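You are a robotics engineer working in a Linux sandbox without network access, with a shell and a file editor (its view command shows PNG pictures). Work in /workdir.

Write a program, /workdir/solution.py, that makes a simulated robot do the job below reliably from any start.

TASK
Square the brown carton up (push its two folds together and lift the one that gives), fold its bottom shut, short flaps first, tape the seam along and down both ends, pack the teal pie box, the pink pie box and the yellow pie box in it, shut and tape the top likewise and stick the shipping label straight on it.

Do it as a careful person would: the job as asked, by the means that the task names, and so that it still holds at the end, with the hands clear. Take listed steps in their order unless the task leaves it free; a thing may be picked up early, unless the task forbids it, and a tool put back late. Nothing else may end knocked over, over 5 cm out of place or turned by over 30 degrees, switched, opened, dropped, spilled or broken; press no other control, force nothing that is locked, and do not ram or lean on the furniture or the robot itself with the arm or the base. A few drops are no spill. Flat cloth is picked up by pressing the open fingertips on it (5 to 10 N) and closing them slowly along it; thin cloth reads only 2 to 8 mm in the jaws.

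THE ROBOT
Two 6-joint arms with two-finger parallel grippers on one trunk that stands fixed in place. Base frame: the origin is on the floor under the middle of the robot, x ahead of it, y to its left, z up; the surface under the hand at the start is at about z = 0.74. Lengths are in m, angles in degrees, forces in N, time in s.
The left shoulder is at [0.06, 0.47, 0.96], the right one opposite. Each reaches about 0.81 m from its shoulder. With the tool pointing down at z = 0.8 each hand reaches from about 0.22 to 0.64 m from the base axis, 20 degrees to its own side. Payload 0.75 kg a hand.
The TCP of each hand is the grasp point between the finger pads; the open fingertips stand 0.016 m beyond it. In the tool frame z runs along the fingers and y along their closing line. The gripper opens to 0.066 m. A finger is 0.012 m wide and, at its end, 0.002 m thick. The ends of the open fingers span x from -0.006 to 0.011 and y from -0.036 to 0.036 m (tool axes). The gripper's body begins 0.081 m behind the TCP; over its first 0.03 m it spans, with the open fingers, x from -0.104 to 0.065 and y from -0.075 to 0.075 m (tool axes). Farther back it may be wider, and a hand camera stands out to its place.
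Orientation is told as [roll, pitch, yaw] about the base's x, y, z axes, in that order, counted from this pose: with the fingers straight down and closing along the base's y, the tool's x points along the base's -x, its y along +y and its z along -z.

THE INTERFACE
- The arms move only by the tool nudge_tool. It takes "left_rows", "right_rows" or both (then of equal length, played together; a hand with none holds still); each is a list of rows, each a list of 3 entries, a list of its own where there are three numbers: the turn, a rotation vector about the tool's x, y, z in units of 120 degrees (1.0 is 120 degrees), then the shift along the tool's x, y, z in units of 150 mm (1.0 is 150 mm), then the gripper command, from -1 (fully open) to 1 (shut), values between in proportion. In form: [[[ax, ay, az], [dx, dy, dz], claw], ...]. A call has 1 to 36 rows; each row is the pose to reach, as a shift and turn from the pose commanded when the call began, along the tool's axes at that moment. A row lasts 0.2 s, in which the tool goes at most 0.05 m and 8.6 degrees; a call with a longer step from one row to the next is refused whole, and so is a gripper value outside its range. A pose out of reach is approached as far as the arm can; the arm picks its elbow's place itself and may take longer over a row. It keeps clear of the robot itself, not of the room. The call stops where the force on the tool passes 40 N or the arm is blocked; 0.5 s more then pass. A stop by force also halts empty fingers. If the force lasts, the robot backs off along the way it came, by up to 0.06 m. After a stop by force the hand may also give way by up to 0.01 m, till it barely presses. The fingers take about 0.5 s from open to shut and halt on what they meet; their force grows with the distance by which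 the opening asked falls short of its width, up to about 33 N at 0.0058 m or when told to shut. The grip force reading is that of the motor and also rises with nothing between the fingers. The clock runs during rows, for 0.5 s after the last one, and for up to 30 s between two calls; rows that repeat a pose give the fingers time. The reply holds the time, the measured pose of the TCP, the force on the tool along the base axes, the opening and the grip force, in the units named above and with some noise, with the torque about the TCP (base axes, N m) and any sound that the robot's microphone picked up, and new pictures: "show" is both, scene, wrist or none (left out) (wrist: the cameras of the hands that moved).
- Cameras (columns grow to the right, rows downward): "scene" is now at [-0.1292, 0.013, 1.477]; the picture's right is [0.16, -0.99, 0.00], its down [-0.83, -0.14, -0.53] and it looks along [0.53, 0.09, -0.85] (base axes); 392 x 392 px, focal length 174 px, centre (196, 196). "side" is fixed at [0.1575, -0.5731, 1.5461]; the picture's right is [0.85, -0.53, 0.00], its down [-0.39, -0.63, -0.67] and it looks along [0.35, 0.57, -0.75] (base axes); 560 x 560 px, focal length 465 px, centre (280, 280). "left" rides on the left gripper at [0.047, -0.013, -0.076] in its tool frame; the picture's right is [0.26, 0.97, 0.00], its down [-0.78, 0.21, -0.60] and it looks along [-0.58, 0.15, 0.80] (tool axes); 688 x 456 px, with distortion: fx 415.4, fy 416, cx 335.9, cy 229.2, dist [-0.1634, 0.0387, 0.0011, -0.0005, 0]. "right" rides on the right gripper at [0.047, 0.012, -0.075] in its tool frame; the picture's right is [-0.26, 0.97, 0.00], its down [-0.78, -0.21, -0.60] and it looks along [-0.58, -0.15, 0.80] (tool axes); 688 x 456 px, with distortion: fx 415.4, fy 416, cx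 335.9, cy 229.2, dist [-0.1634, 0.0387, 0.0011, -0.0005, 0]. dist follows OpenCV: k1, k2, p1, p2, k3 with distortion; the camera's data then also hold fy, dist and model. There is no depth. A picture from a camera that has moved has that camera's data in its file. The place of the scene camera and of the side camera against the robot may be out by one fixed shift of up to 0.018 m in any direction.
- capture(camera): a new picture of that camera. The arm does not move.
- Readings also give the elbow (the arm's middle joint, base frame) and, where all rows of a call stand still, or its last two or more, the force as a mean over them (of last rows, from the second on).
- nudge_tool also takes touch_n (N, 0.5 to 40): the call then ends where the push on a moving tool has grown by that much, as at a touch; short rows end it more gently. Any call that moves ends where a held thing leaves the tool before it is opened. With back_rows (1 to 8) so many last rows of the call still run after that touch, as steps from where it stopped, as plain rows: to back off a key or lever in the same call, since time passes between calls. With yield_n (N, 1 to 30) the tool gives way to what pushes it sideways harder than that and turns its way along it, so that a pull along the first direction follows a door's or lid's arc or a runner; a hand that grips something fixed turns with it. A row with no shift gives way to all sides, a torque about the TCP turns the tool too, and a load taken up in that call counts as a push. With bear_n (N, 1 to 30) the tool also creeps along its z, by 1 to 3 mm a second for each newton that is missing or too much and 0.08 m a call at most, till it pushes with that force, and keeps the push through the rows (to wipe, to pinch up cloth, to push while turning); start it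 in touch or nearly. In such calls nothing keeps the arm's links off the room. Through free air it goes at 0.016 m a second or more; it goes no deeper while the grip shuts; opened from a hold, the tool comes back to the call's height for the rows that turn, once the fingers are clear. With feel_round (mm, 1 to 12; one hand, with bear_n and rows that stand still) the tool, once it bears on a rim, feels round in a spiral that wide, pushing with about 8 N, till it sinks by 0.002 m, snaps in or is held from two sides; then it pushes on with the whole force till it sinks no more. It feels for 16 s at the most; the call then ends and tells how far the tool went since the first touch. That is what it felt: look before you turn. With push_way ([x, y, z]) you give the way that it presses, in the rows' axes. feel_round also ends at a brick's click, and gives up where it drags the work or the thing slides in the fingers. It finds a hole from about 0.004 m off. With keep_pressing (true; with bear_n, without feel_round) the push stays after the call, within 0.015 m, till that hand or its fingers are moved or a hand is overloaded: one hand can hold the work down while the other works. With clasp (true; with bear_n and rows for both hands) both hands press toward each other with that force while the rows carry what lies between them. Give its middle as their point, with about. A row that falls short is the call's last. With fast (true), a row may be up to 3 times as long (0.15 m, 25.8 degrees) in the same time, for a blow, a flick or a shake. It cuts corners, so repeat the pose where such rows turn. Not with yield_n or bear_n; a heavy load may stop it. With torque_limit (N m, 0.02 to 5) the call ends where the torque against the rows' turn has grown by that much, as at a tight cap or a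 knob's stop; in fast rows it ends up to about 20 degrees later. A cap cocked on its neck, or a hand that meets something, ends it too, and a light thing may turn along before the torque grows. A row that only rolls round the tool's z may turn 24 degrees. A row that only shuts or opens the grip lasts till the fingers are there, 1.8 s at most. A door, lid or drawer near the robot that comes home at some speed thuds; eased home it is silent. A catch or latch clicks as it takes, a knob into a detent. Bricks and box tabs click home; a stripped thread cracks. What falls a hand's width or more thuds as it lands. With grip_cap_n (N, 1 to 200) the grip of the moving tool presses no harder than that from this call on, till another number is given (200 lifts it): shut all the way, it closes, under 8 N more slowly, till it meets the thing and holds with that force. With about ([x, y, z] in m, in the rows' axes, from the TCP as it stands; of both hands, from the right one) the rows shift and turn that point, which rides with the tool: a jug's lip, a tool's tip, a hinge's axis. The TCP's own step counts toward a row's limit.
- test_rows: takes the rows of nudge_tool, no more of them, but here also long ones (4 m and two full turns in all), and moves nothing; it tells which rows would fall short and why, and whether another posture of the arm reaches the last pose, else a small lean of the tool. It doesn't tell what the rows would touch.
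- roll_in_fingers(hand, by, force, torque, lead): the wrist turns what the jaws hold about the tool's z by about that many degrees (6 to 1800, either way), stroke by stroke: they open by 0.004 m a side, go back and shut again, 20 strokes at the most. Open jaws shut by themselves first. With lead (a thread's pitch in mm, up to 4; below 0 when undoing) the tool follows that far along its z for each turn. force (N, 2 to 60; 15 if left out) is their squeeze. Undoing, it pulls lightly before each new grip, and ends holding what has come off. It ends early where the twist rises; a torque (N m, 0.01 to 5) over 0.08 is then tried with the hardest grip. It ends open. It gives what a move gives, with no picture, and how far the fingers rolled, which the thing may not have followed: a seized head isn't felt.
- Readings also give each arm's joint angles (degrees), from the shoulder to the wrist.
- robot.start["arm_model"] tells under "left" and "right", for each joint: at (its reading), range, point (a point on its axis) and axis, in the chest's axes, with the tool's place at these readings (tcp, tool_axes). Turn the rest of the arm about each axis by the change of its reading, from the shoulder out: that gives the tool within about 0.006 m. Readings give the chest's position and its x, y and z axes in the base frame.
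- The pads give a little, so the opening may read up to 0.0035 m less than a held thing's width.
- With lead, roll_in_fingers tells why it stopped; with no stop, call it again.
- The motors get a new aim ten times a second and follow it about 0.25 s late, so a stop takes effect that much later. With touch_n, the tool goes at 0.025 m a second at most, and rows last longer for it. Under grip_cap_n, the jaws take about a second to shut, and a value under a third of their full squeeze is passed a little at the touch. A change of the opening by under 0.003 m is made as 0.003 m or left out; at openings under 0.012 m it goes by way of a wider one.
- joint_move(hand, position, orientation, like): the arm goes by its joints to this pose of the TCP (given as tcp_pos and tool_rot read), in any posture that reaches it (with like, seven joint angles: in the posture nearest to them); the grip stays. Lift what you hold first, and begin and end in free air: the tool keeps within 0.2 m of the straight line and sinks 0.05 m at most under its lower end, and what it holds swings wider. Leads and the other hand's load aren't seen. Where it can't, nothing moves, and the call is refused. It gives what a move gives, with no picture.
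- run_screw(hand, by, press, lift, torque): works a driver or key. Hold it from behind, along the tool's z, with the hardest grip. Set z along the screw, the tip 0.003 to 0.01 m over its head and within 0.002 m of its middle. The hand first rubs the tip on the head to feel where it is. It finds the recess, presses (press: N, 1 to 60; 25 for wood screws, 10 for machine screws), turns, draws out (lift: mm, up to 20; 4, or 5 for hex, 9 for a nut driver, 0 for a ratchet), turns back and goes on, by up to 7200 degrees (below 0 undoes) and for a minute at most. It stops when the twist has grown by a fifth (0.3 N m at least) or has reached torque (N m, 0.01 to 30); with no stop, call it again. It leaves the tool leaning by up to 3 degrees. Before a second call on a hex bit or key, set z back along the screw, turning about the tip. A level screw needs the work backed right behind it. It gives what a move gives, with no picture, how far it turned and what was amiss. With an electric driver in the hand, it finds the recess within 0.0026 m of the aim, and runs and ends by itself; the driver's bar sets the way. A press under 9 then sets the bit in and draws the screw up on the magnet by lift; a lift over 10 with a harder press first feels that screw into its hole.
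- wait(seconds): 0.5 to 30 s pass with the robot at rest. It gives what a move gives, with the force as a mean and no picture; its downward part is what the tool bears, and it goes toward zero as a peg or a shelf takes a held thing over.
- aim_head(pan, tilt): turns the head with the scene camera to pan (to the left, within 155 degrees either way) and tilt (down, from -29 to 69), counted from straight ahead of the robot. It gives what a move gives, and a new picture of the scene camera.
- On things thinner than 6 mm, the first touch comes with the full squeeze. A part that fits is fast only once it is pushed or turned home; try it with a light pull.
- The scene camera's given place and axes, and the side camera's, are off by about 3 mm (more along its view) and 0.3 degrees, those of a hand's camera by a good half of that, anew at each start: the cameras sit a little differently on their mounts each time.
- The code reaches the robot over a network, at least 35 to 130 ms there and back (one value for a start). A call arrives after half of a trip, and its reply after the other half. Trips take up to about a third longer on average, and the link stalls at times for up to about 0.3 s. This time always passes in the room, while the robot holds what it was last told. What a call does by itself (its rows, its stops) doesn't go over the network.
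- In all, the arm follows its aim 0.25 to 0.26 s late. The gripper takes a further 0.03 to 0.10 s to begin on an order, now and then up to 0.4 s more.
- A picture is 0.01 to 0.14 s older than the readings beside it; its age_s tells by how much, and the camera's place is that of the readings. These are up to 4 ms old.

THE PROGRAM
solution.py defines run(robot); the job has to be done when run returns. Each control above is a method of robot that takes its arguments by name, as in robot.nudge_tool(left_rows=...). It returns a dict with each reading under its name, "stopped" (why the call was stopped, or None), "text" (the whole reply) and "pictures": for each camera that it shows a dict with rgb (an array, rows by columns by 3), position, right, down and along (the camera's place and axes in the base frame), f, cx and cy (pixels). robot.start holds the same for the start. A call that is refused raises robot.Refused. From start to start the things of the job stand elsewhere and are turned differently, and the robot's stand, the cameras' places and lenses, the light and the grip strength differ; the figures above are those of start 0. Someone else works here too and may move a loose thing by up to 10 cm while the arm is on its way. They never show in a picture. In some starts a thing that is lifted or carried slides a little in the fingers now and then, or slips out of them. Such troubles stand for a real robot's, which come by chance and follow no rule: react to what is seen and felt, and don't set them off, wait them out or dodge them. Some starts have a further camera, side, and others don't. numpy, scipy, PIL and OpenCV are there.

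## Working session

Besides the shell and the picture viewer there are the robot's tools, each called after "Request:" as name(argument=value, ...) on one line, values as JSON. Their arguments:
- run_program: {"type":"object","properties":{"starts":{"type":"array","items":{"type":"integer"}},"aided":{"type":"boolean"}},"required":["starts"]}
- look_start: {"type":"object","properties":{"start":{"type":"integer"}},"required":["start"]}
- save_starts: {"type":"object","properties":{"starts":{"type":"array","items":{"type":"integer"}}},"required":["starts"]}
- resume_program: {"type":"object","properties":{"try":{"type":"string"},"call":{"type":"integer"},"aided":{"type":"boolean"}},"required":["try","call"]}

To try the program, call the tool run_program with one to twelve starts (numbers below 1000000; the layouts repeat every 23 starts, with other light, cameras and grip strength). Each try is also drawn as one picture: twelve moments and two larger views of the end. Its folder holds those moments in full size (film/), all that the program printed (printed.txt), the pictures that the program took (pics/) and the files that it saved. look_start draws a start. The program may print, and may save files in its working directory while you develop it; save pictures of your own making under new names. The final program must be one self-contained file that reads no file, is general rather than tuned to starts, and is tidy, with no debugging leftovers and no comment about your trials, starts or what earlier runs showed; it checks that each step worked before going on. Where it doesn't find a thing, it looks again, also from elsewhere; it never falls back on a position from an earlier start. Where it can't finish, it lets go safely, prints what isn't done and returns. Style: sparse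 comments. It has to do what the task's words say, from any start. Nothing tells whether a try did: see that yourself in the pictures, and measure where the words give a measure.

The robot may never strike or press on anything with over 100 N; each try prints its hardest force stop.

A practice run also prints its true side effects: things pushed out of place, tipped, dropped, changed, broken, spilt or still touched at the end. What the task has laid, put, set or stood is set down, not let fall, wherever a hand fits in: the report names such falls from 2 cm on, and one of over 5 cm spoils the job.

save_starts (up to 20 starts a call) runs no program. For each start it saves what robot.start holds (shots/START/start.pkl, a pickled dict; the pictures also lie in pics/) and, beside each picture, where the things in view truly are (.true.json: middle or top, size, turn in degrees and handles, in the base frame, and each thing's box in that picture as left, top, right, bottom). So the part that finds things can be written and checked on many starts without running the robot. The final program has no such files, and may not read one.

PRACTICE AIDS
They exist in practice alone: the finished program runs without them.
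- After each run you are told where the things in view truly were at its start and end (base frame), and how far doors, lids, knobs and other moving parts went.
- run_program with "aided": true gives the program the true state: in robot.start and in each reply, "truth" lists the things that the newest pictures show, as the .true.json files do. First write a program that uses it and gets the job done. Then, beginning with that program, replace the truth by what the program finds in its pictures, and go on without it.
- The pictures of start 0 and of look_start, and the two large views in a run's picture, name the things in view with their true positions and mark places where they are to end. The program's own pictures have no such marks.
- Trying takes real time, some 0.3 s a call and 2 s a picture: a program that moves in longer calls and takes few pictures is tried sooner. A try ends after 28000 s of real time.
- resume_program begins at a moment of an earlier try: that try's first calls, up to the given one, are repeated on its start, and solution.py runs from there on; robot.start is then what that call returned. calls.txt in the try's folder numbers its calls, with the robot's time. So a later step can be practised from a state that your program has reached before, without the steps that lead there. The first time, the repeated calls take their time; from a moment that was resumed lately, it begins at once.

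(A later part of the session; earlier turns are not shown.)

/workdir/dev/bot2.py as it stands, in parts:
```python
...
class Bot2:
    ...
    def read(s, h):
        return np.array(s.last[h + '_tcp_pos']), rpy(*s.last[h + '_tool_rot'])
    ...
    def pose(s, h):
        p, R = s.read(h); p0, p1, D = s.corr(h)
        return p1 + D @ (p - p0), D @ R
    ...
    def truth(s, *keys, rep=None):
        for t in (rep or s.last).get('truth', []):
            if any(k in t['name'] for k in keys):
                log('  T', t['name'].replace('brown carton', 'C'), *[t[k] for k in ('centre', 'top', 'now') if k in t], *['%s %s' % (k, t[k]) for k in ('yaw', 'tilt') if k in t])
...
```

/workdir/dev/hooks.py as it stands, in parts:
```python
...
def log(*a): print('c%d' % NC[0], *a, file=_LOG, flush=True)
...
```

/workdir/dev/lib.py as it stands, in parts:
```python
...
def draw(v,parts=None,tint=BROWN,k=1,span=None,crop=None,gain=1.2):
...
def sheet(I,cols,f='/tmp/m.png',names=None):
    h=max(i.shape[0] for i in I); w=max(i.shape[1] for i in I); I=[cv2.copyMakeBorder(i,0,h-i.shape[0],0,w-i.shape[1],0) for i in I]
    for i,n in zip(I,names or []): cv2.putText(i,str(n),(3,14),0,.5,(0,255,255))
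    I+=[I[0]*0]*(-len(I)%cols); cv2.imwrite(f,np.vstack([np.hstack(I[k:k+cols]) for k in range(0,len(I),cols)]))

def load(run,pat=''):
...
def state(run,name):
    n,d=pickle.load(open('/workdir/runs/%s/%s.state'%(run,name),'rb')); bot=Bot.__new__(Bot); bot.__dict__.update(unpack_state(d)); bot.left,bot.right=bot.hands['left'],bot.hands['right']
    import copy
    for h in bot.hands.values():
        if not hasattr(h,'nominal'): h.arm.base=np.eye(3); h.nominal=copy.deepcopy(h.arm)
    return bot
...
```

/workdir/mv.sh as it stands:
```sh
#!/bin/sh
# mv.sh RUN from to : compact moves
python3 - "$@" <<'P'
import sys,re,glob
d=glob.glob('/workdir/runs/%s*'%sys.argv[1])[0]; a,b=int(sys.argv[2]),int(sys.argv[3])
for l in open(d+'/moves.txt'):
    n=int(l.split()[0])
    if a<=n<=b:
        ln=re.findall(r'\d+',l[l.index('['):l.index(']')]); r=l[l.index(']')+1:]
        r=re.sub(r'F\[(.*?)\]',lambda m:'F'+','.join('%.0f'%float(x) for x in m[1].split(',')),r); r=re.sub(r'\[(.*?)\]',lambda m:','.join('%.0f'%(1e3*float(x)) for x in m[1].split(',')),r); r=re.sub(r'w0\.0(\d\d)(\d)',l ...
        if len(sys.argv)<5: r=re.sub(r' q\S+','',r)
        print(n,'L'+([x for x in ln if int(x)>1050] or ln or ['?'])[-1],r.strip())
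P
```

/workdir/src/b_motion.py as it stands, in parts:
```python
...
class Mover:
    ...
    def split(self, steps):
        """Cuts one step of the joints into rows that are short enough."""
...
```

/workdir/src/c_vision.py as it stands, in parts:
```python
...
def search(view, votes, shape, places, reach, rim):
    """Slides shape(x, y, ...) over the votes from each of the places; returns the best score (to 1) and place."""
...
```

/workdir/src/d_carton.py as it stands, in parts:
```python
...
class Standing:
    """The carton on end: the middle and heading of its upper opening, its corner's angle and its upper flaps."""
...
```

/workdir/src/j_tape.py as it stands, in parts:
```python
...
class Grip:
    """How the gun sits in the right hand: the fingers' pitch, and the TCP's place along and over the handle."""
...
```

```bash
cd /workdir && cat dev/roller.py; cat dev/lib.py; cat dev/walls.py | head -50; ./mv.sh 111_start121 619 655
```

```text
exec(open('/workdir/dev/lib.py').read())
import re
# roller.py RUN a b : rigid roller pose, calls relative to the last touch of each taping
for d in sorted(glob.glob('/workdir/runs/%s*'%sys.argv[1])):
    run=d.split('/')[-1]; L=open(d+'/log.txt').read(); M={int(l.split()[0]):l for l in open(d+'/moves.txt')}; h=state(run,'calibrate').right
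    for m in re.finditer(r'c(\d+) +FIT rs \[(.*?)\]',L):
        g=Grip(*[float(x) for x in m[2].split()]); rest=L[m.end():]; res=re.search(r'taped (\w)',rest)
        if not res: continue
        T=re.findall(r'c(\d+) +touch \{.r.: (\S+)\}',rest[:res.start()]); lk=re.findall(r'look (\S+).*got (.*?) \|',L[:m.start()])[-1]
        if not T: continue
        t=[float(x) for x in lk[1].split()][:8]; C=Standing(t[0]/1e3,t[1]/1e3,*t[2:],inverted='2' not in lk[0]); out=[]; c=int(T[int(sys.argv[4]) if len(sys.argv)>4 else -1][0])
        for k in range(c+int(sys.argv[2]),c+int(sys.argv[3])+1):
            r=re.search(r'r \[(.*?)\] F\[(.*?)\] w(\S+) q(\S+)',M.get(k,''))
            if not r: continue
            q=np.radians(eval(r[4])); p0,R=h.arm.pose(q+h.offset); p=np.array(eval(r[1]))+p0-h.nominal.pose(q)[0]
            A=R@g.R.T; ro=p-A@g.p-C.top; out.append('%d: %.0f,%.0f,%.0f w%.1f'%(k-c,ro@C.a*1e3,ro@C.far*1e3,ro[2]*1e3,float(r[3])*1e3))
        print(run[9:],'t' if '2' in lk[0] else 'b',res[1],'p%.0f'%g.values[0],' | '.join(out))
import sys,glob,pickle,os,time
sys.path.insert(0,'/workdir/dev'); from truths import truths
for _f in sorted(glob.glob('/workdir/src/*.py')): exec(compile(open(_f).read(),_f,'exec'))
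np.set_printoptions(precision=4,suppress=True,linewidth=200)
def shot(s):
    st=pickle.load(open('/workdir/shots/%d/start.pkl'%s,'rb')); hs=[Hand(h,st) for h in HANDS]; v=View('scene',st['pictures']['scene'])
    sp=[h.spheres() for h in hs]; v.balance(table_white([v]),np.concatenate([a for a,_ in sp]),np.concatenate([r for _,r in sp])); return st,v
def draw(v,parts=None,tint=BROWN,k=1,span=None,crop=None,gain=1.2):
    im=np.clip(v.rgb[...,::-1]*gain,0,255).astype(np.uint8); im[v.hidden>0.5,0]=120
    im=cv2.resize(im,None,fx=k,fy=k,interpolation=cv2.INTER_CUBIC); P=lambda p:tuple(int(round(((c+0.5)*k-0.5)*16)) for c in p)
    if parts is not None and v.depth(np.concatenate(parts)).min()>0.02:
        sp,n=v.outline(parts)
        if len(sp):
            px=v.pixel(spot_points(np.concatenate(parts),sp)); m,g,o=v.edges(px,n,span or v.blur*1.5,tint)
            for a,b,c,d in zip(px,m,g,o):
                cv2.circle(im,P(a),20,(0,255,0) if c else (0,0,255) if d else (255,255,0),-1,cv2.LINE_AA,4)
                if c: cv2.line(im,P(a),P(b),(255,0,255),1,cv2.LINE_AA,4)
    if crop is not None:
        c=v.pixel(crop[0]); x,y=int(c[0]*k),int(c[1]*k); w,h=crop[1]; im=cv2.copyMakeBorder(im,h,h,w,w,0)[y+h//2:y+h//2+h,x+w//2:x+w//2+w]
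    return im
def sheet(I,cols,f='/tmp/m.png',names=None):
    h=max(i.shape[0] for i in I); w=max(i.shape[1] for i in I); I=[cv2.copyMakeBorder(i,0,h-i.shape[0],0,w-i.shape[1],0) for i in I]
    for i,n in zip(I,names or []): cv2.putText(i,str(n),(3,14),0,.5,(0,255,255))
    I+=[I[0]*0]*(-len(I)%cols); cv2.imwrite(f,np.vstack([np.hstack(I[k:k+cols]) for k in range(0,len(I),cols)]))

def load(run,pat=''):
    V=[]
    for f in sorted(glob.glob('/workdir/runs/%s/v/*%s*.pkl'%(run,pat))):
        d=pickle.load(open(f,'rb')); v=View.__new__(View); v.__dict__.update(d['view']); v.rgb=cv2.imdecode(v.rgb,1); v.hidden=np.zeros(v.rgb.shape[:2],np.float32); v.truth=d['truth']; v.file=os.path.basename(f); v.carton=d['carton']; v.white=d['white']
        if not hasattr(v,'arms'):
            b=state(run,'cal'); v.arms=[]
            if v.name in HANDS: h=b.hands[v.name]; h.reading=v.reading; b.place(v); v.arms=h.bodies()
        if v.name in v.white: v.balance(v.white[v.name])
        if v.name=='scene' and os.path.exists('/workdir/runs/%s/calibrate.state'%run):
            e=state(run,'calibrate').edge; v.hidden[v.silhouette([box((e,e),(-1,1),(TABLE-.25,TABLE))])>0]=1
        if 'clutter' not in d['view'] or not v.clutter:
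            th=state(run,'find_things').things if os.path.exists('/workdir/runs/%s/find_things.state'%run) else {}; v.clutter=v.ahead(th.get('gun',[])+th.get('yellow',[]))
        V.append(v)
    return V
def unpack_state(o):
    if isinstance(o, tuple) and len(o) == 3 and isinstance(o[0], str) and o[0] == '@':
        c = globals()[o[1]]; x = c.__new__(c); x.__dict__.update(unpack_state(o[2])); return x
    if isinstance(o, dict): return {k: unpack_state(v) for k, v in o.items()}
    return o
def state(run,name):
    n,d=pickle.load(open('/workdir/runs/%s/%s.state'%(run,name),'rb')); bot=Bot.__new__(Bot); bot.__dict__.update(unpack_state(d)); bot.left,bot.right=bot.hands['left'],bot.hands['right']
    import copy
    for h in bot.hands.values():
        if not hasattr(h,'nominal'): h.arm.base=np.eye(3); h.nominal=copy.deepcopy(h.arm)
    return bot
def resid(v,parts,tint=BROWN,span=3):
    sp,n=v.outline(parts); px=v.pixel(spot_points(np.concatenate(parts),sp)); m,g,o=v.edges(px,n,span,tint); r=((m-px)*n).sum(1); return r[g],g.sum(),(g|o).sum()
exec(open('/workdir/dev/lib.py').read())
import re
for d in sorted(sum([glob.glob('/workdir/runs/%s*'%a) for a in sys.argv[1:]],[])):
    run=d.split('/')[-1]; L=open(d+'/log.txt').read(); M={int(l.split()[0]):l for l in open(d+'/moves.txt')}; h=state(run,'calibrate').right; done=set()
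    for m in re.finditer(r'c(\d+) +FIT rs \[(.*?)\]',L):
        g=Grip(*[float(x) for x in m[2].split()]); rest=L[m.end():]; res=re.search(r'taped (\w)',rest)
        if not res: continue
        T=re.findall(r'c(\d+) +touch \{.r.: (\S+)\}',rest[:res.start()]); lk=re.findall(r'look (\S+).*true (.*)',L[:m.start()])[-1]
        if len(T) not in (3,5) or lk[0] in done: continue
        done.add(lk[0]); t=[float(x) for x in lk[1].split()][:8]; C=Standing(t[0]/1e3,t[1]/1e3,*t[2:],inverted='2' not in lk[0]); out=[]
        for c,sg in ((int(T[len(T)//2-1][0]),1),(int(T[-1][0]),-1)):
            for k in (c,c+1):
                r=re.search(r'r \[(.*?)\] F\[(.*?)\] w(\S+) q(\S+)',M[k]); q=np.radians(eval(r[4])); p0,R=h.arm.pose(q+h.offset); p=np.array(eval(r[1]))+p0-h.nominal.pose(q)[0]
                A=R@g.R.T; ro=p-A@g.p-C.top; out.append('%.0f,%.0f,%.0f F%.0f w%.1f y%.0f'%((sg*ro@C.a+.1204)*1e3,ro@C.far*1e3,ro[2]*1e3,-sg*np.array(eval(r[2]))@C.a,float(r[3])*1e3,np.degrees(A[:,2]@C.a)))
        print(run[9:],'t' if '2' in lk[0] else 'b',res[1],'p%.0f c%.0f'%(g.values[0],t[3]),' | '.join(out))
622 L2120 r 552,-203,1006 F1,0,-1 w22
623 L2113 r 571,-211,951 F-12,-4,-5 w22
624 L2114 r 571,-213,947 F0,0,-1 w22
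625 L2115 l 350,-62,851 F-5,6,19 w33 r 552,-203,954 F18,2,-4 w22
626 L1072 r 543,-189,955 F18,2,-6 w24
627 L2117 r 532,-190,1006 F17,0,-6 w26
628 L2118 l 350,-62,851 F-1,8,18 w33 r 558,-206,1004 F-12,-4,-7 w22
629 L2123 r 526,-188,1053 F14,6,-0 w22
630 L2124 r 502,-174,1051 F13,6,-2 w22
631 L2125 r 499,-175,1047 F2,1,4 w22
632 L2125 r 501,-174,1047 F-9,-4,-4 w22
633 L2125 r 501,-175,1047 F6,2,9 w22
634 L1072 r 507,-179,1041 F6,2,21 w23
635 L2128 r 391,-114,1047 F7,5,5 w22
636 L1077 l 350,-63,852 F1,1,2 w34
637 L1078 l 341,-71,870 F1,-3,-5 w34
638 L1079 l 341,-71,884 F1,-1,-5 w34
639 L2130 l 402,-31,899 F-0,-1,2 w50
640 L2131 l 402,-31,873 F0,1,7 w50
641 L2132 l 405,-30,871 F3,-2,23 w50
642 L2133 r 303,-67,1046 F0,3,-2 w22
643 L2134 r 304,-63,1062 F1,3,-10 w22
644 L2135 r 161,21,1012 F0,-10,-5 w22
645 L2113 r 146,30,953 F2,-8,-2 w22
646 L2114 r 146,28,945 F-0,0,-1 w22
647 L2114 r 145,28,943 F1,-0,-2 w22
648 L2115 l 399,-33,871 F-1,0,22 w50 r 161,22,951 F-7,12,-8 w23
649 L1072 r 181,16,952 F-6,14,-8 w27
650 L2117 r 182,15,915 F-8,5,1 w27
651 L2118 l 401,-33,871 F0,-0,22 w50 r 162,20,911 F3,-8,-2 w25
652 L2139 r 231,-22,1121 F-0,2,-9 w24
653 L1077 l 403,-32,872 F1,1,8 w50
654 L1078 l 403,-28,887 F2,-0,-4 w50
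655 L1079 l 403,-29,918 F2,-3,-5 w50
```

```bash
cd /workdir && ls src; cat src/c_*.py | head -420
```

```text
a_base.py
b_motion.py
c_vision.py
d_carton.py
e_things.py
f_bot.py
g_survey.py
h_square.py
i_fold.py
j_tape.py
k_pack.py
l_label.py
m_main.py
# ---------------------------------------------------------------- pictures

@dataclass(frozen=True)
class Tint:
    """A mix of the balanced colours, the share of the brightness from which it counts, and the widest print on it."""
    mix: tuple
    share: float
    fill: float = 0.0
    base: float = 0.0


BROWN = Tint((1, 0, -1), 0.06)
TAPE = Tint((1, -1, 0), 0.018)
RED = Tint((1, -0.5, -0.5), 0.17)
HANDLE = Tint((1, -2, 1), 0.2)
PAPER = Tint((-0.85, 0.15, 1.15), 0.08, 0.012)
WHITE = Tint((1, 1, 1), 0.15, 0.012, -1.5)
PIE_TINTS = {'teal': Tint((-1, 0.5, 0.5), 0.08, 0.05, -0.05), 'pink': Tint((0.3, -1, 0.7), 0.028, 0.05, -0.03),
             'yellow': Tint((-0.3, 1.3, -1), 0.07, 0.05, -0.08)}


class View:
    """One picture and its camera."""

    def __init__(self, name, picture, arms, reading=None):
        self.name, self.arms, self.reading = name, arms, reading
        self.rgb = picture['rgb']
        u, _, vt = np.linalg.svd(np.column_stack([picture['right'], picture['down'], picture['along']]))
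        self.told = self.p, self.R = np.array(picture['position'], float), u @ vt
        self.f = np.array([picture['f'], picture.get('fy', picture['f'])])
        self.middle = np.array([picture['cx'], picture['cy']]) - 0.5
        self.lens = np.zeros(5) if picture.get('dist') is None else np.array(picture['dist'], float)
        self.size = np.array(self.rgb.shape[1::-1])
        self.hidden, self.clutter = np.zeros(self.rgb.shape[:2], np.float32), []
        self.blur = 2.0 if name == 'scene' else 3.0

    def place(self, mount, hand=None):
        """Corrects the camera's pose for its mount and, on a hand, for the arm's calibration."""
        p, R = self.told
        if hand:
            (p0, R0), (p1, R1) = hand.nominal.pose(self.reading), hand.arm.pose(self.reading + hand.offset)
            p, R = p1 + R1 @ R0.T @ (p - p0), R1 @ R0.T @ R
        self.p, self.R = p + R @ mount[:3], R @ rot(mount[3:])

    @property
    def scale(self):
        """Pixels to the metre on the table."""
        return self.f[0] * max(-self.R[2, 2], 0.6) / max(self.p[2] - TABLE - 0.02, 0.1)

    def distort(self, xy):
        k1, k2, p1, p2, k3 = self.lens
        x, y = xy[..., :1], xy[..., 1:]
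        r2 = np.minimum(x * x + y * y, 2.0)
        skew = np.concatenate([2 * p1 * x * y + p2 * (r2 + 2 * x * x), p1 * (r2 + 2 * y * y) + 2 * p2 * x * y], -1)
        return (xy * (1 + r2 * (k1 + r2 * (k2 + r2 * k3))) + skew) * self.f + self.middle

    def depth(self, points):
        return (points - self.p) @ self.R[:, 2]

    def flat(self, points):
        local = (points - self.p) @ self.R
        return local[..., :2] / np.maximum(local[..., 2:], 1e-3)

    def pixel(self, points):
        return self.distort(self.flat(points))

    def on(self, pixels, z):
        """Where the pixels' rays meet the level z."""
        pixels = np.asarray(pixels, float)
        xy = (pixels - self.middle) / self.f
        for _ in range(10):
            xy = xy + (pixels - self.distort(xy)) / self.f
        rays = np.concatenate([xy, np.ones_like(xy[..., :1])], -1) @ self.R.T
        return self.p + rays * ((z - self.p[2]) / rays[..., 2:])

    def inside(self, pixels, margin=2):
        return ((pixels > margin) & (pixels < self.size - 1 - margin)).all(-1)

    def screened(self, points, blocks):
        """Which of the points lie behind one of the blocks."""
        corners = np.array(blocks)
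        inverse = np.linalg.inv(corners[:, [4, 2, 1]] - corners[:, :1])
        start = np.einsum('bi,bij->bj', self.p - corners[:, 0], inverse)
        crossings = np.array([[-start], [1 - start]]) / (np.einsum('ni,bij->nbj', points - self.p, inverse) + 1e-12)
        return (crossings.min(0).max(-1) < crossings.max(0).min(-1).clip(max=0.985)).any(1)

    def table_colours(self):
        pixels = self.pixel(grid(0.33, 0.66, -0.5, 0.35, 0.01) + Z * TABLE).reshape(-1, 2)
        pixels = pixels[self.inside(pixels)].astype(int)
        return self.rgb[pixels[:, 1], pixels[:, 0]]

    def balance(self, white):
        """Scales the table's colour to one and hides what is dark where the arms are."""
        self.colour = cv2.GaussianBlur(self.rgb.astype(np.float32), (0, 0), 0.25 * self.blur) / np.float32(white)
        self.light = self.colour.sum(-1) + 0.1
        arms = self.silhouette([part[self.depth(part) > 0.02] for part in self.arms if self.depth(part).max() > 0.03])
        arms = grown(arms, self.f[0] * 0.035) & (self.light < 1.7) & (self.share(BROWN) < 0.08)
        self.hidden = grown(arms, self.blur - 1).astype(np.float32)

    def signal(self, tint):
        return self.colour @ np.float32(tint.mix) + tint.base

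    def share(self, tint):
        return self.signal(tint) / self.light

    def stripe(self, tint, spot, normal, across):
        """Whether a spot on a face shows more of the tint than the face does on both sides of it."""
        along = np.cross(normal, across) * np.linspace(-0.003, 0.003, 5)[:, None]
        pixels = self.pixel(spot + along + across * np.array([-0.044, -0.04, -0.01, 0, 0.01, 0.04, 0.044])[:, None, None])
        if unit(self.p - spot) @ normal < 0.15 or not self.inside(pixels).all() or sample(self.hidden, pixels).any():
            return False
        shares = sample(self.share(tint), pixels)
        return shares[2:5].mean() - shares[[0, 1, 5, 6]].mean() > tint.share

    def area(self, tint, parts):
        """About how many square metres of the tint show within the parts' silhouette."""
        return (~grown(self.share(tint) < tint.share, 1) * self.silhouette(parts)).sum() / self.scale ** 2

    def ahead(self, parts):
        return [part for part in parts if self.depth(part).min() > 0.02]

    def silhouette(self, parts, scale=1):
        mask = np.zeros(self.size[::-1] * scale, np.uint8)
        for part in parts:
            pixels = ((self.pixel(part) + 0.5) * scale - 0.5) * 16
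            cv2.fillConvexPoly(mask, cv2.convexHull(pixels.clip(-1e6, 1e6).astype(np.int32)), 1, shift=4)
        return mask

    def outline(self, parts):
        """Points on the outline of convex parts, as (corner, corner, share), with outward normals in pixels."""
        corners = np.concatenate(parts)
        xy = self.flat(corners) * self.f[0]
        samples, hulls, first = [], [], 0
        for part in parts:
            i = first + cv2.convexHull(xy[first:first + len(part)].astype(np.float32), returnPoints=False)[:, 0]
            j = np.roll(i, -1)
            normals = (xy[j] - xy[i])[:, ::-1] * [1, -1]
            normals /= np.linalg.norm(normals, axis=1, keepdims=True) + 1e-9
            hulls.append((normals, (normals * xy[i]).sum(1)))
            for a, b, normal in zip(i, j, normals):
                count = int(norm(corners[a] - corners[b]) / 0.007 + 0.4)
                samples += [(a, b, (k + 0.5) / count, *normal) for k in range(count)]
            first += len(part)
        samples = np.array(samples)
        spots, normals = samples[:, :3], samples[:, 3:]
        at = self.flat(spot_points(corners, spots)) * self.f[0]

        def covered(by):
            return np.any([((at + normals * by) @ n.T < d).all(1) for n, d in hulls], axis=0)

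        keep = covered(-self.blur) & ~covered(0.7) & ~covered(1.5 * self.blur) & (abs(at) < 1.2 * self.f[0]).all(1)
        keep &= self.inside(self.distort(at / self.f[0]), 2 * self.blur)
        along = normals[:, ::-1] * [-1, 1]
        along = self.distort((at + along) / self.f[0]) - self.distort(at / self.f[0])
        normals = along[:, ::-1] * [1, -1] / np.linalg.norm(along, axis=1, keepdims=True)
        return spots[keep], normals[keep]

    def edges(self, pixels, normals, span, tint):
        """Looks along the normals for where the tint ends: the pixels found, which were found, which could be."""
        half = int(2 * max(self.blur, span / 5))
        steps = np.arange(-int(2 * span) - half, int(2 * span) + half + 1) / 2
        lines = pixels[:, None] + normals[:, None] * steps[:, None]
        signal, light = sample(self.signal(tint), lines), sample(self.light, lines)
        blind = (sample(self.hidden, lines) > 0.3) | ~self.inside(lines)

        def sides(values):
            total = np.cumsum(values, 1)
            mean = (total[:, half:] - total[:, :-half]) / half
            return mean[:, :-half] - values[:, half:-half] / half + values[:, :-2 * half] / half, mean[:, half:]

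        (s_in, s_out), (l_in, l_out), unseen = sides(signal), sides(light), sum(sides(blind * 1.0)) > 1e-6
        inner, outer = s_in / l_in / tint.share, s_out / l_out / tint.share
        score = (np.minimum(inner, 2) - outer.clip(0)) * (inner > 1) * (outer < 0.6 * inner) * ~unseen
        best = (score * (1 - 0.3 * (steps[half:-half] / span) ** 2)).argmax(1)
        rows = np.arange(len(pixels))
        fall = (signal[:, :-1] - signal[:, 1:]).clip(0) ** 2 + 1e-12
        middles, at = steps[:-1] + 0.25, steps[half:-half][best]
        for width in (half / 2, self.blur / 2):
            weight = fall * np.exp(-0.5 * ((middles - at[:, None]) / width) ** 2) + 1e-30
            at = weight @ middles / weight.sum(1)
        return pixels + normals * at[:, None], score[rows, best] > 0.5, ~unseen[:, unseen.shape[1] // 2]


def grown(mask, by):
    return cv2.dilate(mask.astype(np.uint8), np.ones((2 * int(by) + 1,) * 2, np.uint8)) > 0


def grid(x0, x1, y0, y1, step):
    x, y = np.meshgrid(np.arange(x0, x1, step), np.arange(y0, y1, step), indexing='ij')
    return np.stack([x, y, 0 * x], -1)


def sample(image, pixels):
    pixels = pixels.astype(np.float32)
    return cv2.remap(image, pixels[..., 0], pixels[..., 1], cv2.INTER_LINEAR, borderMode=cv2.BORDER_REPLICATE)


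def spot_points(corners, spots):
    a, b = corners[spots[:, 0].astype(int)], corners[spots[:, 1].astype(int)]
    return a + (b - a) * spots[:, 2:]


def block(origin, axes, *spans):
    return origin + np.array([(a, b, c) for a in spans[0] for b in spans[1] for c in spans[2]]) @ np.array(axes)


def table_white(views):
    colours = np.concatenate([view.table_colours() for view in views]).astype(float)
    blue = colours[:, 2]
    return np.median(colours[(blue >= np.percentile(blue, 75)) & (blue <= np.percentile(blue, 95))], axis=0)


@dataclass
class Fit:
    values: np.ndarray
    doubt: np.ndarray
    match: float
    count: int


def fit(shape, guess, spread, views, tint, reaches=(0.02, 0.01, 0.005, 0.003), wobble=0.001):
    """Fits the parameters of shape(values), a list of convex parts, to the tint's edges in the views.

    reaches: how far to look for an edge, round by round. wobble: how far a camera's place may be off.
    """
    guess, spread, n = np.array(guess, float), np.array(spread, float), len(guess)
    x = np.zeros(n + 2 * len(views))
    hessian, match, count = np.eye(len(x)), 0.0, 0
    for reach in reaches:
        parts, found, expected = shape(guess + x[:n] * spread), [], 0
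        for k, view in enumerate(views):
            corners = np.concatenate(parts)
            if view.depth(corners).min() < 0.02:
                continue
            spots, normals = view.outline(parts)
            if len(spots) < 4:
                continue
            points = spot_points(corners, spots)
            scale = view.f[0] / np.median(view.depth(points))
            span = float(np.clip(reach * scale, 2, 90))
            shift = x[n + 2 * k:n + 2 * k + 2] * wobble * scale
            pixels, good, open_ = view.edges(view.pixel(points) + shift, normals, span, tint)
            expected += (good | open_).sum()
            if good.any():
                found.append((k, view, spots[good], normals[good], pixels[good], scale, max(0.6, span / 6)))
        if not found:
            return Fit(guess, spread, 0.0, 0)

        def misses(x):
            corners = np.concatenate(shape(guess + x[:n] * spread))
            return np.concatenate([
                ((view.pixel(spot_points(corners, spots)) + x[n + 2 * k:n + 2 * k + 2] * wobble * scale - pixels)
                 * normals).sum(1) / noise for k, view, spots, normals, pixels, scale, noise in found])

        worth = np.concatenate([np.full(len(f[2]), min(1, 30 / len(f[2]))) for f in found])
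        for _ in range(2):
            miss = misses(x)
            J = np.column_stack([(misses(x + 1e-3 * e) - miss) / 1e-3 for e in np.eye(len(x))])
            step = np.zeros(len(x))
            for tolerance in (8, 4, 2, 1.5, 1.5):
                weighted = J.T * (worth / (1 + ((miss + J @ step) / tolerance) ** 2))
                hessian = weighted @ J + np.eye(len(x))
                step = -np.linalg.solve(hessian, weighted @ miss + x)
            x = x + step
        count = int((abs(misses(x)) < 2).sum())
        match = count / max(expected, 1)
    return Fit(guess + x[:n] * spread, np.sqrt(np.diag(np.linalg.inv(hessian)))[:n] * spread, match, count)


def evidence(view, tint):
    """+1 where the tint shows and -1 where it doesn't."""
    votes = np.clip(2 * view.share(tint) / tint.share - 2, -1, 1)
    size = int(tint.fill * view.scale) // 2 * 2 + 1
    votes = cv2.morphologyEx(votes, cv2.MORPH_CLOSE, np.ones((size, size), np.uint8))
    return np.where((view.hidden > 0) & (votes < 0), -0.3, votes).astype(np.float32)


def misfit(view, parts, tint):
    """The area where the tint and the parts' silhouette disagree, as a share of the silhouette."""
    inside, tinted, hidden = view.silhouette(parts) > 0, view.share(tint) > tint.share, view.hidden > 0
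    slack = 0.004 * view.scale
    missing = ~grown(~inside, slack) & ~binary_fill_holes(inside & (tinted | hidden))
    extra = grown(inside, 0.025 * view.scale) & ~grown(inside, slack) & tinted & ~hidden
    return (missing.sum() + extra.sum()) / (inside.sum() + 1)


def search(view, votes, shape, places, reach, rim):
    """Slides shape(x, y, ...) over the votes from each of the places; returns the best score (to 1) and place."""
    results = []
    for place in places:
        place = np.array(place, float)
        for limit in (reach, 0.02):
            parts = shape(place)
            mask = view.silhouette(parts, 2)
            mask = cv2.resize(mask.astype(np.float32), tuple(view.size), interpolation=cv2.INTER_AREA)
            mask = 1.6 * mask - 0.6 * cv2.dilate(mask, np.ones((int(rim * view.scale + 1) * 2 + 1,) * 2, np.uint8))
            x, y, w, h = cv2.boundingRect((mask != 0).astype(np.uint8))
            if w * h == 0:
                break
            centre = np.concatenate(parts).mean(0)
            m = int(limit * view.scale) + 1
            padded = cv2.copyMakeBorder(votes, m, m, m, m, cv2.BORDER_CONSTANT, value=-0.3)
            scores = cv2.matchTemplate(padded[y:y + h + 2 * m, x:x + w + 2 * m], mask[y:y + h, x:x + w], cv2.TM_CCORR)
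            _, score, _, shift = cv2.minMaxLoc(scores)
            place[:2] += (view.on(view.pixel(centre) + shift - m, centre[2]) - centre)[:2].clip(-0.5, 0.5)
        else:
            results.append((score / abs(mask).sum(), place))
    return max(results, key=lambda result: result[0], default=(0, np.array(places[0], float)))
```

```bash
cd /workdir && export OMP_NUM_THREADS=1 && cat > dev/tp.py <<'E'
exec(open('/workdir/dev/lib.py').read())
import re
for d in sorted(sum([glob.glob('/workdir/runs/%s*'%a) for a in sys.argv[1:]],[])):
    run=d.split('/')[-1]
    try: L=open(d+'/log.txt').read(); M={int(l.split()[0]):l for l in open(d+'/moves.txt')}; h=state(run,'calibrate').right
    except Exception as e: continue
    for m in re.finditer(r'c(\d+) +FIT rs \[(.*?)\].*m(\S+)',L):
        g=Grip(*[float(x) for x in m[2].split()]); rest=L[m.end():]; res=re.search(r'taped (\w)',rest)
        if not res: continue
        T=re.findall(r'c(\d+) +touch \{.r.: (\S+)\}',rest[:res.start()]); lk=re.findall(r'look (\S+).*got (.*?) \| true (.*)',L[:m.start()])[-1]
        if len(T)!=3 or 'FIT rs' in rest[:res.start()]: continue
        t=[float(x) for x in lk[1].split()][:8]; C=Standing(t[0]/1e3,t[1]/1e3,*t[2:],inverted='2' not in lk[0]); out=[]
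        for c,ks in zip([int(x[0]) for x in T],((0,1),(-1,0,1),(0,))):
          o=[]
          for k in ks:
            k+=c
            r=re.search(r'r \[(.*?)\] F\[(.*?)\] w(\S+) q(\S+)',M.get(k,''))
            if not r: continue
            q=np.radians(eval(r[4])); p0,R=h.arm.pose(q+h.offset); p=np.array(eval(r[1]))+p0-h.nominal.pose(q)[0]
            A=R@g.R.T; ro=p-A@g.p-C.top; o.append('%.0f,%.0f,%.0f'%(ro@C.a*1e3,ro@C.far*1e3,ro[2]*1e3))
          out.append(' '.join(o))
        c0=int(T[0][0]); c1=int(T[1][0])
        S=' '.join('%d%s'%(int(c)-(c0 if int(c)<c0+3 else c1),''.join(w[0] for w in s.split(', ')) if int(c)<c0+3 else ''.join(w[0].upper() for w in s.split(', '))) for c,s in re.findall(r"c(\d+) +TEXT \['heard: (.*?)'",rest[:res.start()]) if int(c)<=c1+1)
        print(run.replace('_start','/'),'t' if '2' in lk[0] else 'b',res[1],'g%.0f,%.0f,%.0f'%(g.values[0],g.values[1]*1e3,g.values[2]*1e3),'t',','.join('%.0f'%float(x[1]) for x in T),'|',' | '.join(out),'|',S)
E
python3 dev/tp.py 085 088 09 100 111
```

```text
085/11 b T g53,-192,-1 t 12,0,16 | -100,-6,-53 -102,-3,-4 | -96,-0,26 -103,1,13 1,-3,14 | 100,4,-6 | 1rr 0R 1RRR
085/11 t T g53,-191,-2 t 12,0,7 | -100,12,-50 -101,-2,-4 | -99,1,28 -101,-2,14 -1,1,14 | 108,8,-7 | 0r 1srr 0R 1RRR
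085/12 b T g53,-191,-2 t 11,-3,11 | -104,-1,-53 -101,-3,-5 | -96,-3,26 -97,-2,17 -1,-2,17 | 104,3,-4 | 1r 2r 0R 1RRR
085/12 t T g53,-189,-4 t 11,-6,2 | -102,10,-53 -102,-2,-6 | -96,-2,26 -100,6,20 1,0,20 | 112,8,-4 | -1r 0r 1rsr 2r 0R 1RRR
085/13 b T g54,-191,-2 t 10,-1,13 | -102,-4,-51 -103,-2,-5 | -97,-1,25 -100,2,14 -1,-1,14 | 102,9,-6 | 1rr 0R 1RRR
085/13 t T g54,-192,-2 t 11,-1,4 | -100,10,-49 -99,-3,-3 | -97,3,29 -102,0,14 1,-1,15 | 111,7,-5 | -1r 1srr 0R 1RRR
085/14 b T g53,-187,-2 t 10,-4,14 | -104,-6,-55 -101,-4,-4 | -98,0,23 -99,4,17 0,2,17 | 101,3,-5 | 1rr 0R 1RRR
085/14 t T g53,-184,-2 t 9,-8,-0 | -104,2,-54 -101,-3,-4 | -94,0,25 -102,8,22 2,-1,22 | 116,9,-7 | -1r 1rsr 2r 0R 1RRR
085/16 b T g54,-187,-3 t 8,-7,14 | -107,11,-52 -104,-1,-4 | -100,2,26 -101,-0,21 -2,-2,21 | 103,9,-8 | 1rr 0R 1RRR
085/18 b T g53,-188,-4 t 12,-6,12 | -100,7,-54 -101,-2,-2 | -98,-1,25 -99,3,20 -2,-0,20 | 103,8,-6 | 1rr 0R 1RRR
085/18 t T g52,-182,-5 t 9,-10,-2 | -103,8,-51 -104,1,-4 | -98,-0,25 -105,9,23 -0,1,24 | 119,6,-9 | -1r 1rsr 0R 1RRR
085/21 b T g54,-192,-2 t 11,-6,8 | -101,7,-53 -101,-3,-4 | -97,-0,24 -101,1,20 -3,1,20 | 108,7,-5 | 1rr 0R 1RRR
085/21 t T g53,-192,-4 t 13,-3,5 | -101,2,-52 -99,-3,-5 | -94,-6,28 -104,2,16 -1,1,17 | 111,7,-8 | 0r 1srr 0R 1RRR
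085/22 b T g55,-195,-2 t 10,-2,17 | -105,-5,-54 -105,-1,-5 | -97,2,25 -98,-3,16 -1,0,16 | 99,8,-7 | 1rr 0R 1RRR
088/26 b T g55,-191,-3 t 9,-1,15 | -106,-4,-56 -106,-4,-6 | -99,-1,26 -102,1,15 0,-1,15 | 100,6,-6 | 1rr 0R 1RRR
088/26 t T g54,-194,-4 t 10,-0,7 | -102,10,-51 -101,-6,-4 | -98,0,28 -102,3,14 -1,3,14 | 108,5,-6 | -1r 1srr 0R 1RRR
088/29 b T g56,-190,-2 t 10,-10,10 | -101,-6,-55 -103,-6,-6 | -98,0,24 -101,4,23 -0,0,23 | 105,6,-6 | 1r 0R 1RRR
088/29 t T g55,-192,-2 t 13,-2,4 | -101,9,-53 -105,-2,-7 | -100,3,25 -103,3,16 -0,-2,16 | 111,9,-6 | 0r 1srr 0R 1RRR
088/30 b T g53,-187,-3 t 9,-6,14 | -105,-4,-49 -103,-2,-2 | -94,1,28 -98,5,19 -0,-1,19 | 100,4,-4 | 1rr 0R 1RRR
088/30 t T g54,-183,-2 t 10,-9,6 | -104,8,-52 -102,-3,-5 | -101,4,32 -103,9,23 1,-1,23 | 110,5,-8 | -1r 1rsr 0R 1RRR
088/32 b T g52,-185,-2 t 10,-8,12 | -101,-3,-52 -104,1,-4 | -97,-1,26 -103,1,22 -2,-1,22 | 103,5,-6 | 1r 2r 0R 1RR
088/32 t T g53,-186,-2 t 10,-7,10 | -104,9,-53 -102,-3,-4 | -93,-1,27 -99,4,21 -2,1,21 | 106,5,-9 | -1r 1rsr 2r 0R 1RRR
088/33 b T g54,-183,-2 t 9,-12,8 | -104,-5,-50 -104,-2,-2 | -100,2,27 -101,5,26 -1,1,26 | 107,4,-7 | 1r -2R 1RRR
088/33 t T g54,-180,-4 t 10,-11,2 | -104,13,-52 -102,-2,-3 | -95,3,27 -104,12,25 1,-0,26 | 113,5,-7 | -1r 1rsr 0R 1RRR
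088/39 b T g53,-194,-3 t 9,-0,16 | -100,-6,-50 -102,-6,-6 | -98,2,27 -97,1,14 -2,-3,14 | 100,3,-6 | 1rr 0R 1RRR
088/39 t T g54,-193,-2 t 11,-1,6 | -101,9,-50 -102,-2,-3 | -97,4,27 -99,4,15 2,0,15 | 110,5,-6 | -1r 1srr 0R 1RRR
088/45 b T g54,-187,-3 t 12,-5,11 | -102,-4,-53 -101,-1,-4 | -93,3,25 -99,3,18 -0,-2,18 | 104,4,-6 | 1rr 0R 1RRR
088/45 t T g55,-184,-2 t 12,-12,6 | -104,8,-52 -101,-2,-3 | -99,1,28 -109,9,26 -1,5,27 | 108,7,-8 | -1r 1rsr -2R 1RRR
091/14 b F g53,-189,-2 t 10,-2,14 | -103,-4,-50 -104,-2,-6 | -100,4,29 -101,3,16 -4,-2,16 | 102,7,-8 | 1rr 0R 1RRR
091/14 b T g52,-191,-3 t 12,-1,16 | -103,-1,-52 -102,-2,-5 | -97,-3,25 -100,4,14 -2,0,15 | 99,1,-5 | 1rr 0R 1RRR
091/2 b T g55,-192,-4 t 11,-2,15 | -101,-2,-51 -104,-3,-6 | -97,-3,26 -99,2,15 -0,-0,15 | 101,4,-6 | 1rr 0R 1RRR
091/6 b T g55,-193,2 t 13,-0,11 | -100,-2,-50 -98,-3,-2 | -95,-1,26 -98,1,14 -2,1,14 | 105,7,-7 | 1rr 0R 1RRR
100/0 b T g53,-191,-2 t 12,-1,16 | -100,-2,-50 -101,0,-4 | -97,2,26 -101,1,15 0,-3,14 | 101,7,-9 | 1rr 0R 1RRR
100/0 t T g53,-192,-3 t 11,0,4 | -103,10,-52 -99,-4,-3 | -99,-3,24 -105,3,13 1,1,14 | 111,9,-6 | -1r 1srr 0R 1RRR
100/1 b T g55,-190,-3 t 8,-1,13 | -108,5,-54 -103,-2,-6 | -98,-2,27 -98,-3,15 2,-1,15 | 103,7,-7 | 1rr 0R 1RRR
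100/1 t T g54,-192,-4 t 11,1,3 | -102,8,-51 -103,-2,-4 | -96,3,23 -103,2,13 -2,-3,14 | 113,8,-8 | -1r 1srr 0R 1RRR
100/15 b T g53,-186,-4 t 8,-7,14 | -106,-0,-53 -106,-4,-2 | -99,-1,25 -102,5,21 1,-2,21 | 102,9,-8 | 1rr 0R 1RRR
100/15 t T g55,-190,-3 t 10,-7,2 | -102,11,-50 -103,-2,-4 | -95,-1,25 -107,10,21 2,0,22 | 114,6,-7 | -1r 0r 1rsrr 0R 1RRR
100/20 b T g53,-193,-2 t 12,-2,13 | -100,-3,-53 -98,-4,0 | -97,1,25 -98,0,15 -1,-2,15 | 103,4,-8 | 1rr 0R 1RRR
100/20 t T g54,-191,-2 t 14,-1,5 | -100,9,-51 -101,-3,-3 | -95,-1,27 -103,2,15 -2,-3,16 | 112,7,-9 | -1r 1srr 0R 1RRR
100/3 b T g55,-196,0 t 10,-2,13 | -104,-1,-53 -104,-2,-5 | -96,-1,25 -99,1,16 -0,1,16 | 101,7,-6 | 1rr 0R 1RRR
100/7 b T g55,-196,2 t 10,-1,12 | -106,-1,-54 -103,-3,-7 | -93,0,28 -98,3,15 -0,1,15 | 102,7,-5 | 1rr 0R 1RRR
100/7 t T g53,-192,-3 t 13,-2,5 | -100,10,-53 -96,-3,-5 | -95,-0,26 -102,8,16 1,0,17 | 109,9,-5 | -1r 1srr 0R 1RRR
111/107 b T g53,-182,-2 t 8,-9,11 | -106,-2,-54 -105,1,-6 | -96,-4,25 -101,3,23 -2,-2,23 | 104,6,-7 | 1r 2r 0R 1RRR
111/107 t T g53,-175,-4 t 9,-13,6 | -106,8,-54 -104,-2,-5 | -101,4,31 -108,9,27 1,1,30 | 111,5,-10 | -1r 1rsr -3R 0R 1RRR
111/118 b T g54,-193,-1 t 10,-2,9 | -102,-6,-53 -100,-1,-1 | -95,0,27 -101,1,16 -1,-0,16 | 106,9,-5 | 1rr 0R 1RRR
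111/118 t T g53,-193,-2 t 15,-1,6 | -96,10,-50 -92,-7,-1 | -95,-1,26 -100,8,15 4,1,15 | 110,6,-9 | 0r 1srr 0R 1RRR
111/119 b T g52,-196,-3 t 8,-2,16 | -103,-3,-52 -105,-2,-7 | -99,3,27 -100,2,15 3,-0,15 | 98,6,-5 | 1rr 0R 1RRR
111/119 t T g52,-196,-3 t 11,1,8 | -100,7,-52 -101,-4,-4 | -100,2,25 -98,1,13 2,-3,12 | 107,8,-7 | 0r 1srr 0R 1RRR
111/120 b T g53,-192,-2 t 10,-1,14 | -104,1,-55 -101,-5,-6 | -98,2,27 -97,4,15 2,-4,14 | 103,7,-7 | 1rr 0R 1RRR
111/120 t T g53,-191,-2 t 11,-2,2 | -100,13,-49 -101,-8,-3 | -99,3,25 -99,11,16 -1,1,16 | 112,2,-5 | -1r 1srr 0R 1RRR
111/121 b T g52,-179,-2 t 11,-15,12 | -103,-2,-53 -97,2,-4 | -101,8,30 -100,1,29 0,2,29 | 104,4,-7 | 1r -3R 1RRR
111/121 t F g55,-181,-2 t 13,-10,15 | -104,15,-51 -93,-1,-0 | -99,2,29 -104,8,24 2,-0,26 | 102,5,-8 | 0r -2SR 1S
111/121 t F g55,-192,-2 t 16,-4,13 | -95,14,-48 -91,3,-2 | -98,0,25 -106,8,17 -0,-2,17 | 103,6,-7 | 0r 1S
111/121 t F g55,-192,-1 t 14,-4,13 | -100,10,-53 -94,0,-4 | -97,0,27 -103,9,17 0,0,17 | 102,9,-6 | 0r 1S
111/121 t F g54,-185,-2 t 13,-11,9 | -100,9,-52 -93,-1,-3 | -95,0,27 -106,7,24 0,3,26 | 107,5,-7 | 0r 1r 0SR 1RR
111/122 b T g53,-188,-4 t 11,-5,13 | -102,-6,-53 -101,-2,-5 | -97,-1,25 -97,2,19 1,2,19 | 102,4,-5 | 1rr 0R 1RRR
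111/122 t T g54,-192,-3 t 14,-2,5 | -97,9,-52 -96,-3,-3 | -96,4,26 -103,4,15 -0,-2,16 | 112,6,-9 | 0r 1srr 0R 1RRR
```

```bash
cd /workdir && export OMP_NUM_THREADS=1 && cat > /tmp/a.py <<'E'
exec(open('/workdir/dev/lib.py').read())
run='111_start121'
I=[];N=[]
for p in ('0619','0718','0819','0921','0970','0972'):
    for v in load(run,p+'_'):
        I.append(draw(v,gain=1.3)); N.append(v.file); print(v.file, v.truth.get('red tape gun'))
sheet(I,2,names=N)
E
python3 /tmp/a.py; cat dev/r.py; cat dev/j.py
```

```text
0619_shut_tape2_right.pkl [{'name': 'red tape gun', 'centre': array([ 0.5566, -0.2   ,  1.019 ]), 'size': [0.307, 0.125, 0.058], 'yaw': np.float64(-127.4383528397886), 'tilt': 88, 'foot_top_z': [0.865, 1.174], 'handles': [[0.535, -0.197, 1.113]]}]
0718_shut_tape2_right.pkl [{'name': 'red tape gun', 'centre': array([ 0.5537, -0.2051,  1.017 ]), 'size': [0.307, 0.125, 0.058], 'yaw': np.float64(-130.4383528397886), 'tilt': 88, 'foot_top_z': [0.862, 1.172], 'handles': [[0.534, -0.201, 1.111]]}]
0819_shut_tape2_right.pkl [{'name': 'red tape gun', 'centre': array([ 0.5537, -0.2111,  1.018 ]), 'size': [0.307, 0.125, 0.058], 'yaw': np.float64(-118.4383528397886), 'tilt': 88, 'foot_top_z': [0.863, 1.173], 'handles': [[0.533, -0.207, 1.111]]}]
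0921_shut_tape2_right.pkl [{'name': 'red tape gun', 'centre': array([ 0.5498, -0.2141,  1.016 ]), 'size': [0.307, 0.125, 0.058], 'yaw': np.float64(-125.4383528397886), 'tilt': 88, 'foot_top_z': [0.861, 1.17], 'handles': [[0.529, -0.21, 1.109]]}]
0970_shut_tape2_right.pkl None
0972_shut_tape2_right.pkl [{'name': 'red tape gun', 'centre': array([ 0.5577, -0.512 ,  0.773 ]), 'size': [0.307, 0.125, 0.058], 'yaw': np.float64(-10.438352839788607), 'tilt': 0, 'foot_top_z': [0.744, 0.802], 'handles': [[0.452, -0.519, 0.773]]}]
def run(robot): stages(Bot(Spy(robot)), troubles=6)
def tru(bot, what):
    T = {}
    for c in ('scene',): T.update({t['name'][13:]: t for t in bot.robot.capture(camera=c)['truth']})
    print(what, 'lag %.0f %.0f' % tuple(1e3 * s * h.beyond(h.aim) @ bot.carton.a for s, h in ((1, bot.left), (-1, bot.right))), *['%s %s z%.0f' % (n[:5], T[n]['now'], T[n]['centre'][2] * 1e3) for n in ('back bottom flap', 'front bottom flap', 'left bottom flap', 'right bottom flap', 'left wall') if n in T])
def crease(bot, aims, angles):
    def play(part): bot.follow(**dict(zip(HANDS, zip(*map(aims, part)))))
    tru(bot, 'splay %d before' % SPLAY); play(angles[angles < 60]); tru(bot, '   half')
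    if (bot.left.beyond(bot.left.aim) - bot.right.beyond(bot.right.aim)) @ bot.carton.a > 0.025:
        play(angles[angles < 60][::-1]); tru(bot, '   backed')
        raise Trouble('a short flap is caught')
    play(angles[angles >= 60]); tru(bot, '   end')
def vary(f, L):
    def g(bot):
        global SPLAY; SPLAY = L.pop(0) if L else -3; f(bot)
    return g
fold_left_short = vary(fold_left_short, [8]); fold_right_short = vary(fold_right_short, [7, 5])
def run(robot): stages(restore(Spy(robot), '101_start3', 'turn_over'), 1, 'bottom_shorts', 6, 2)
```

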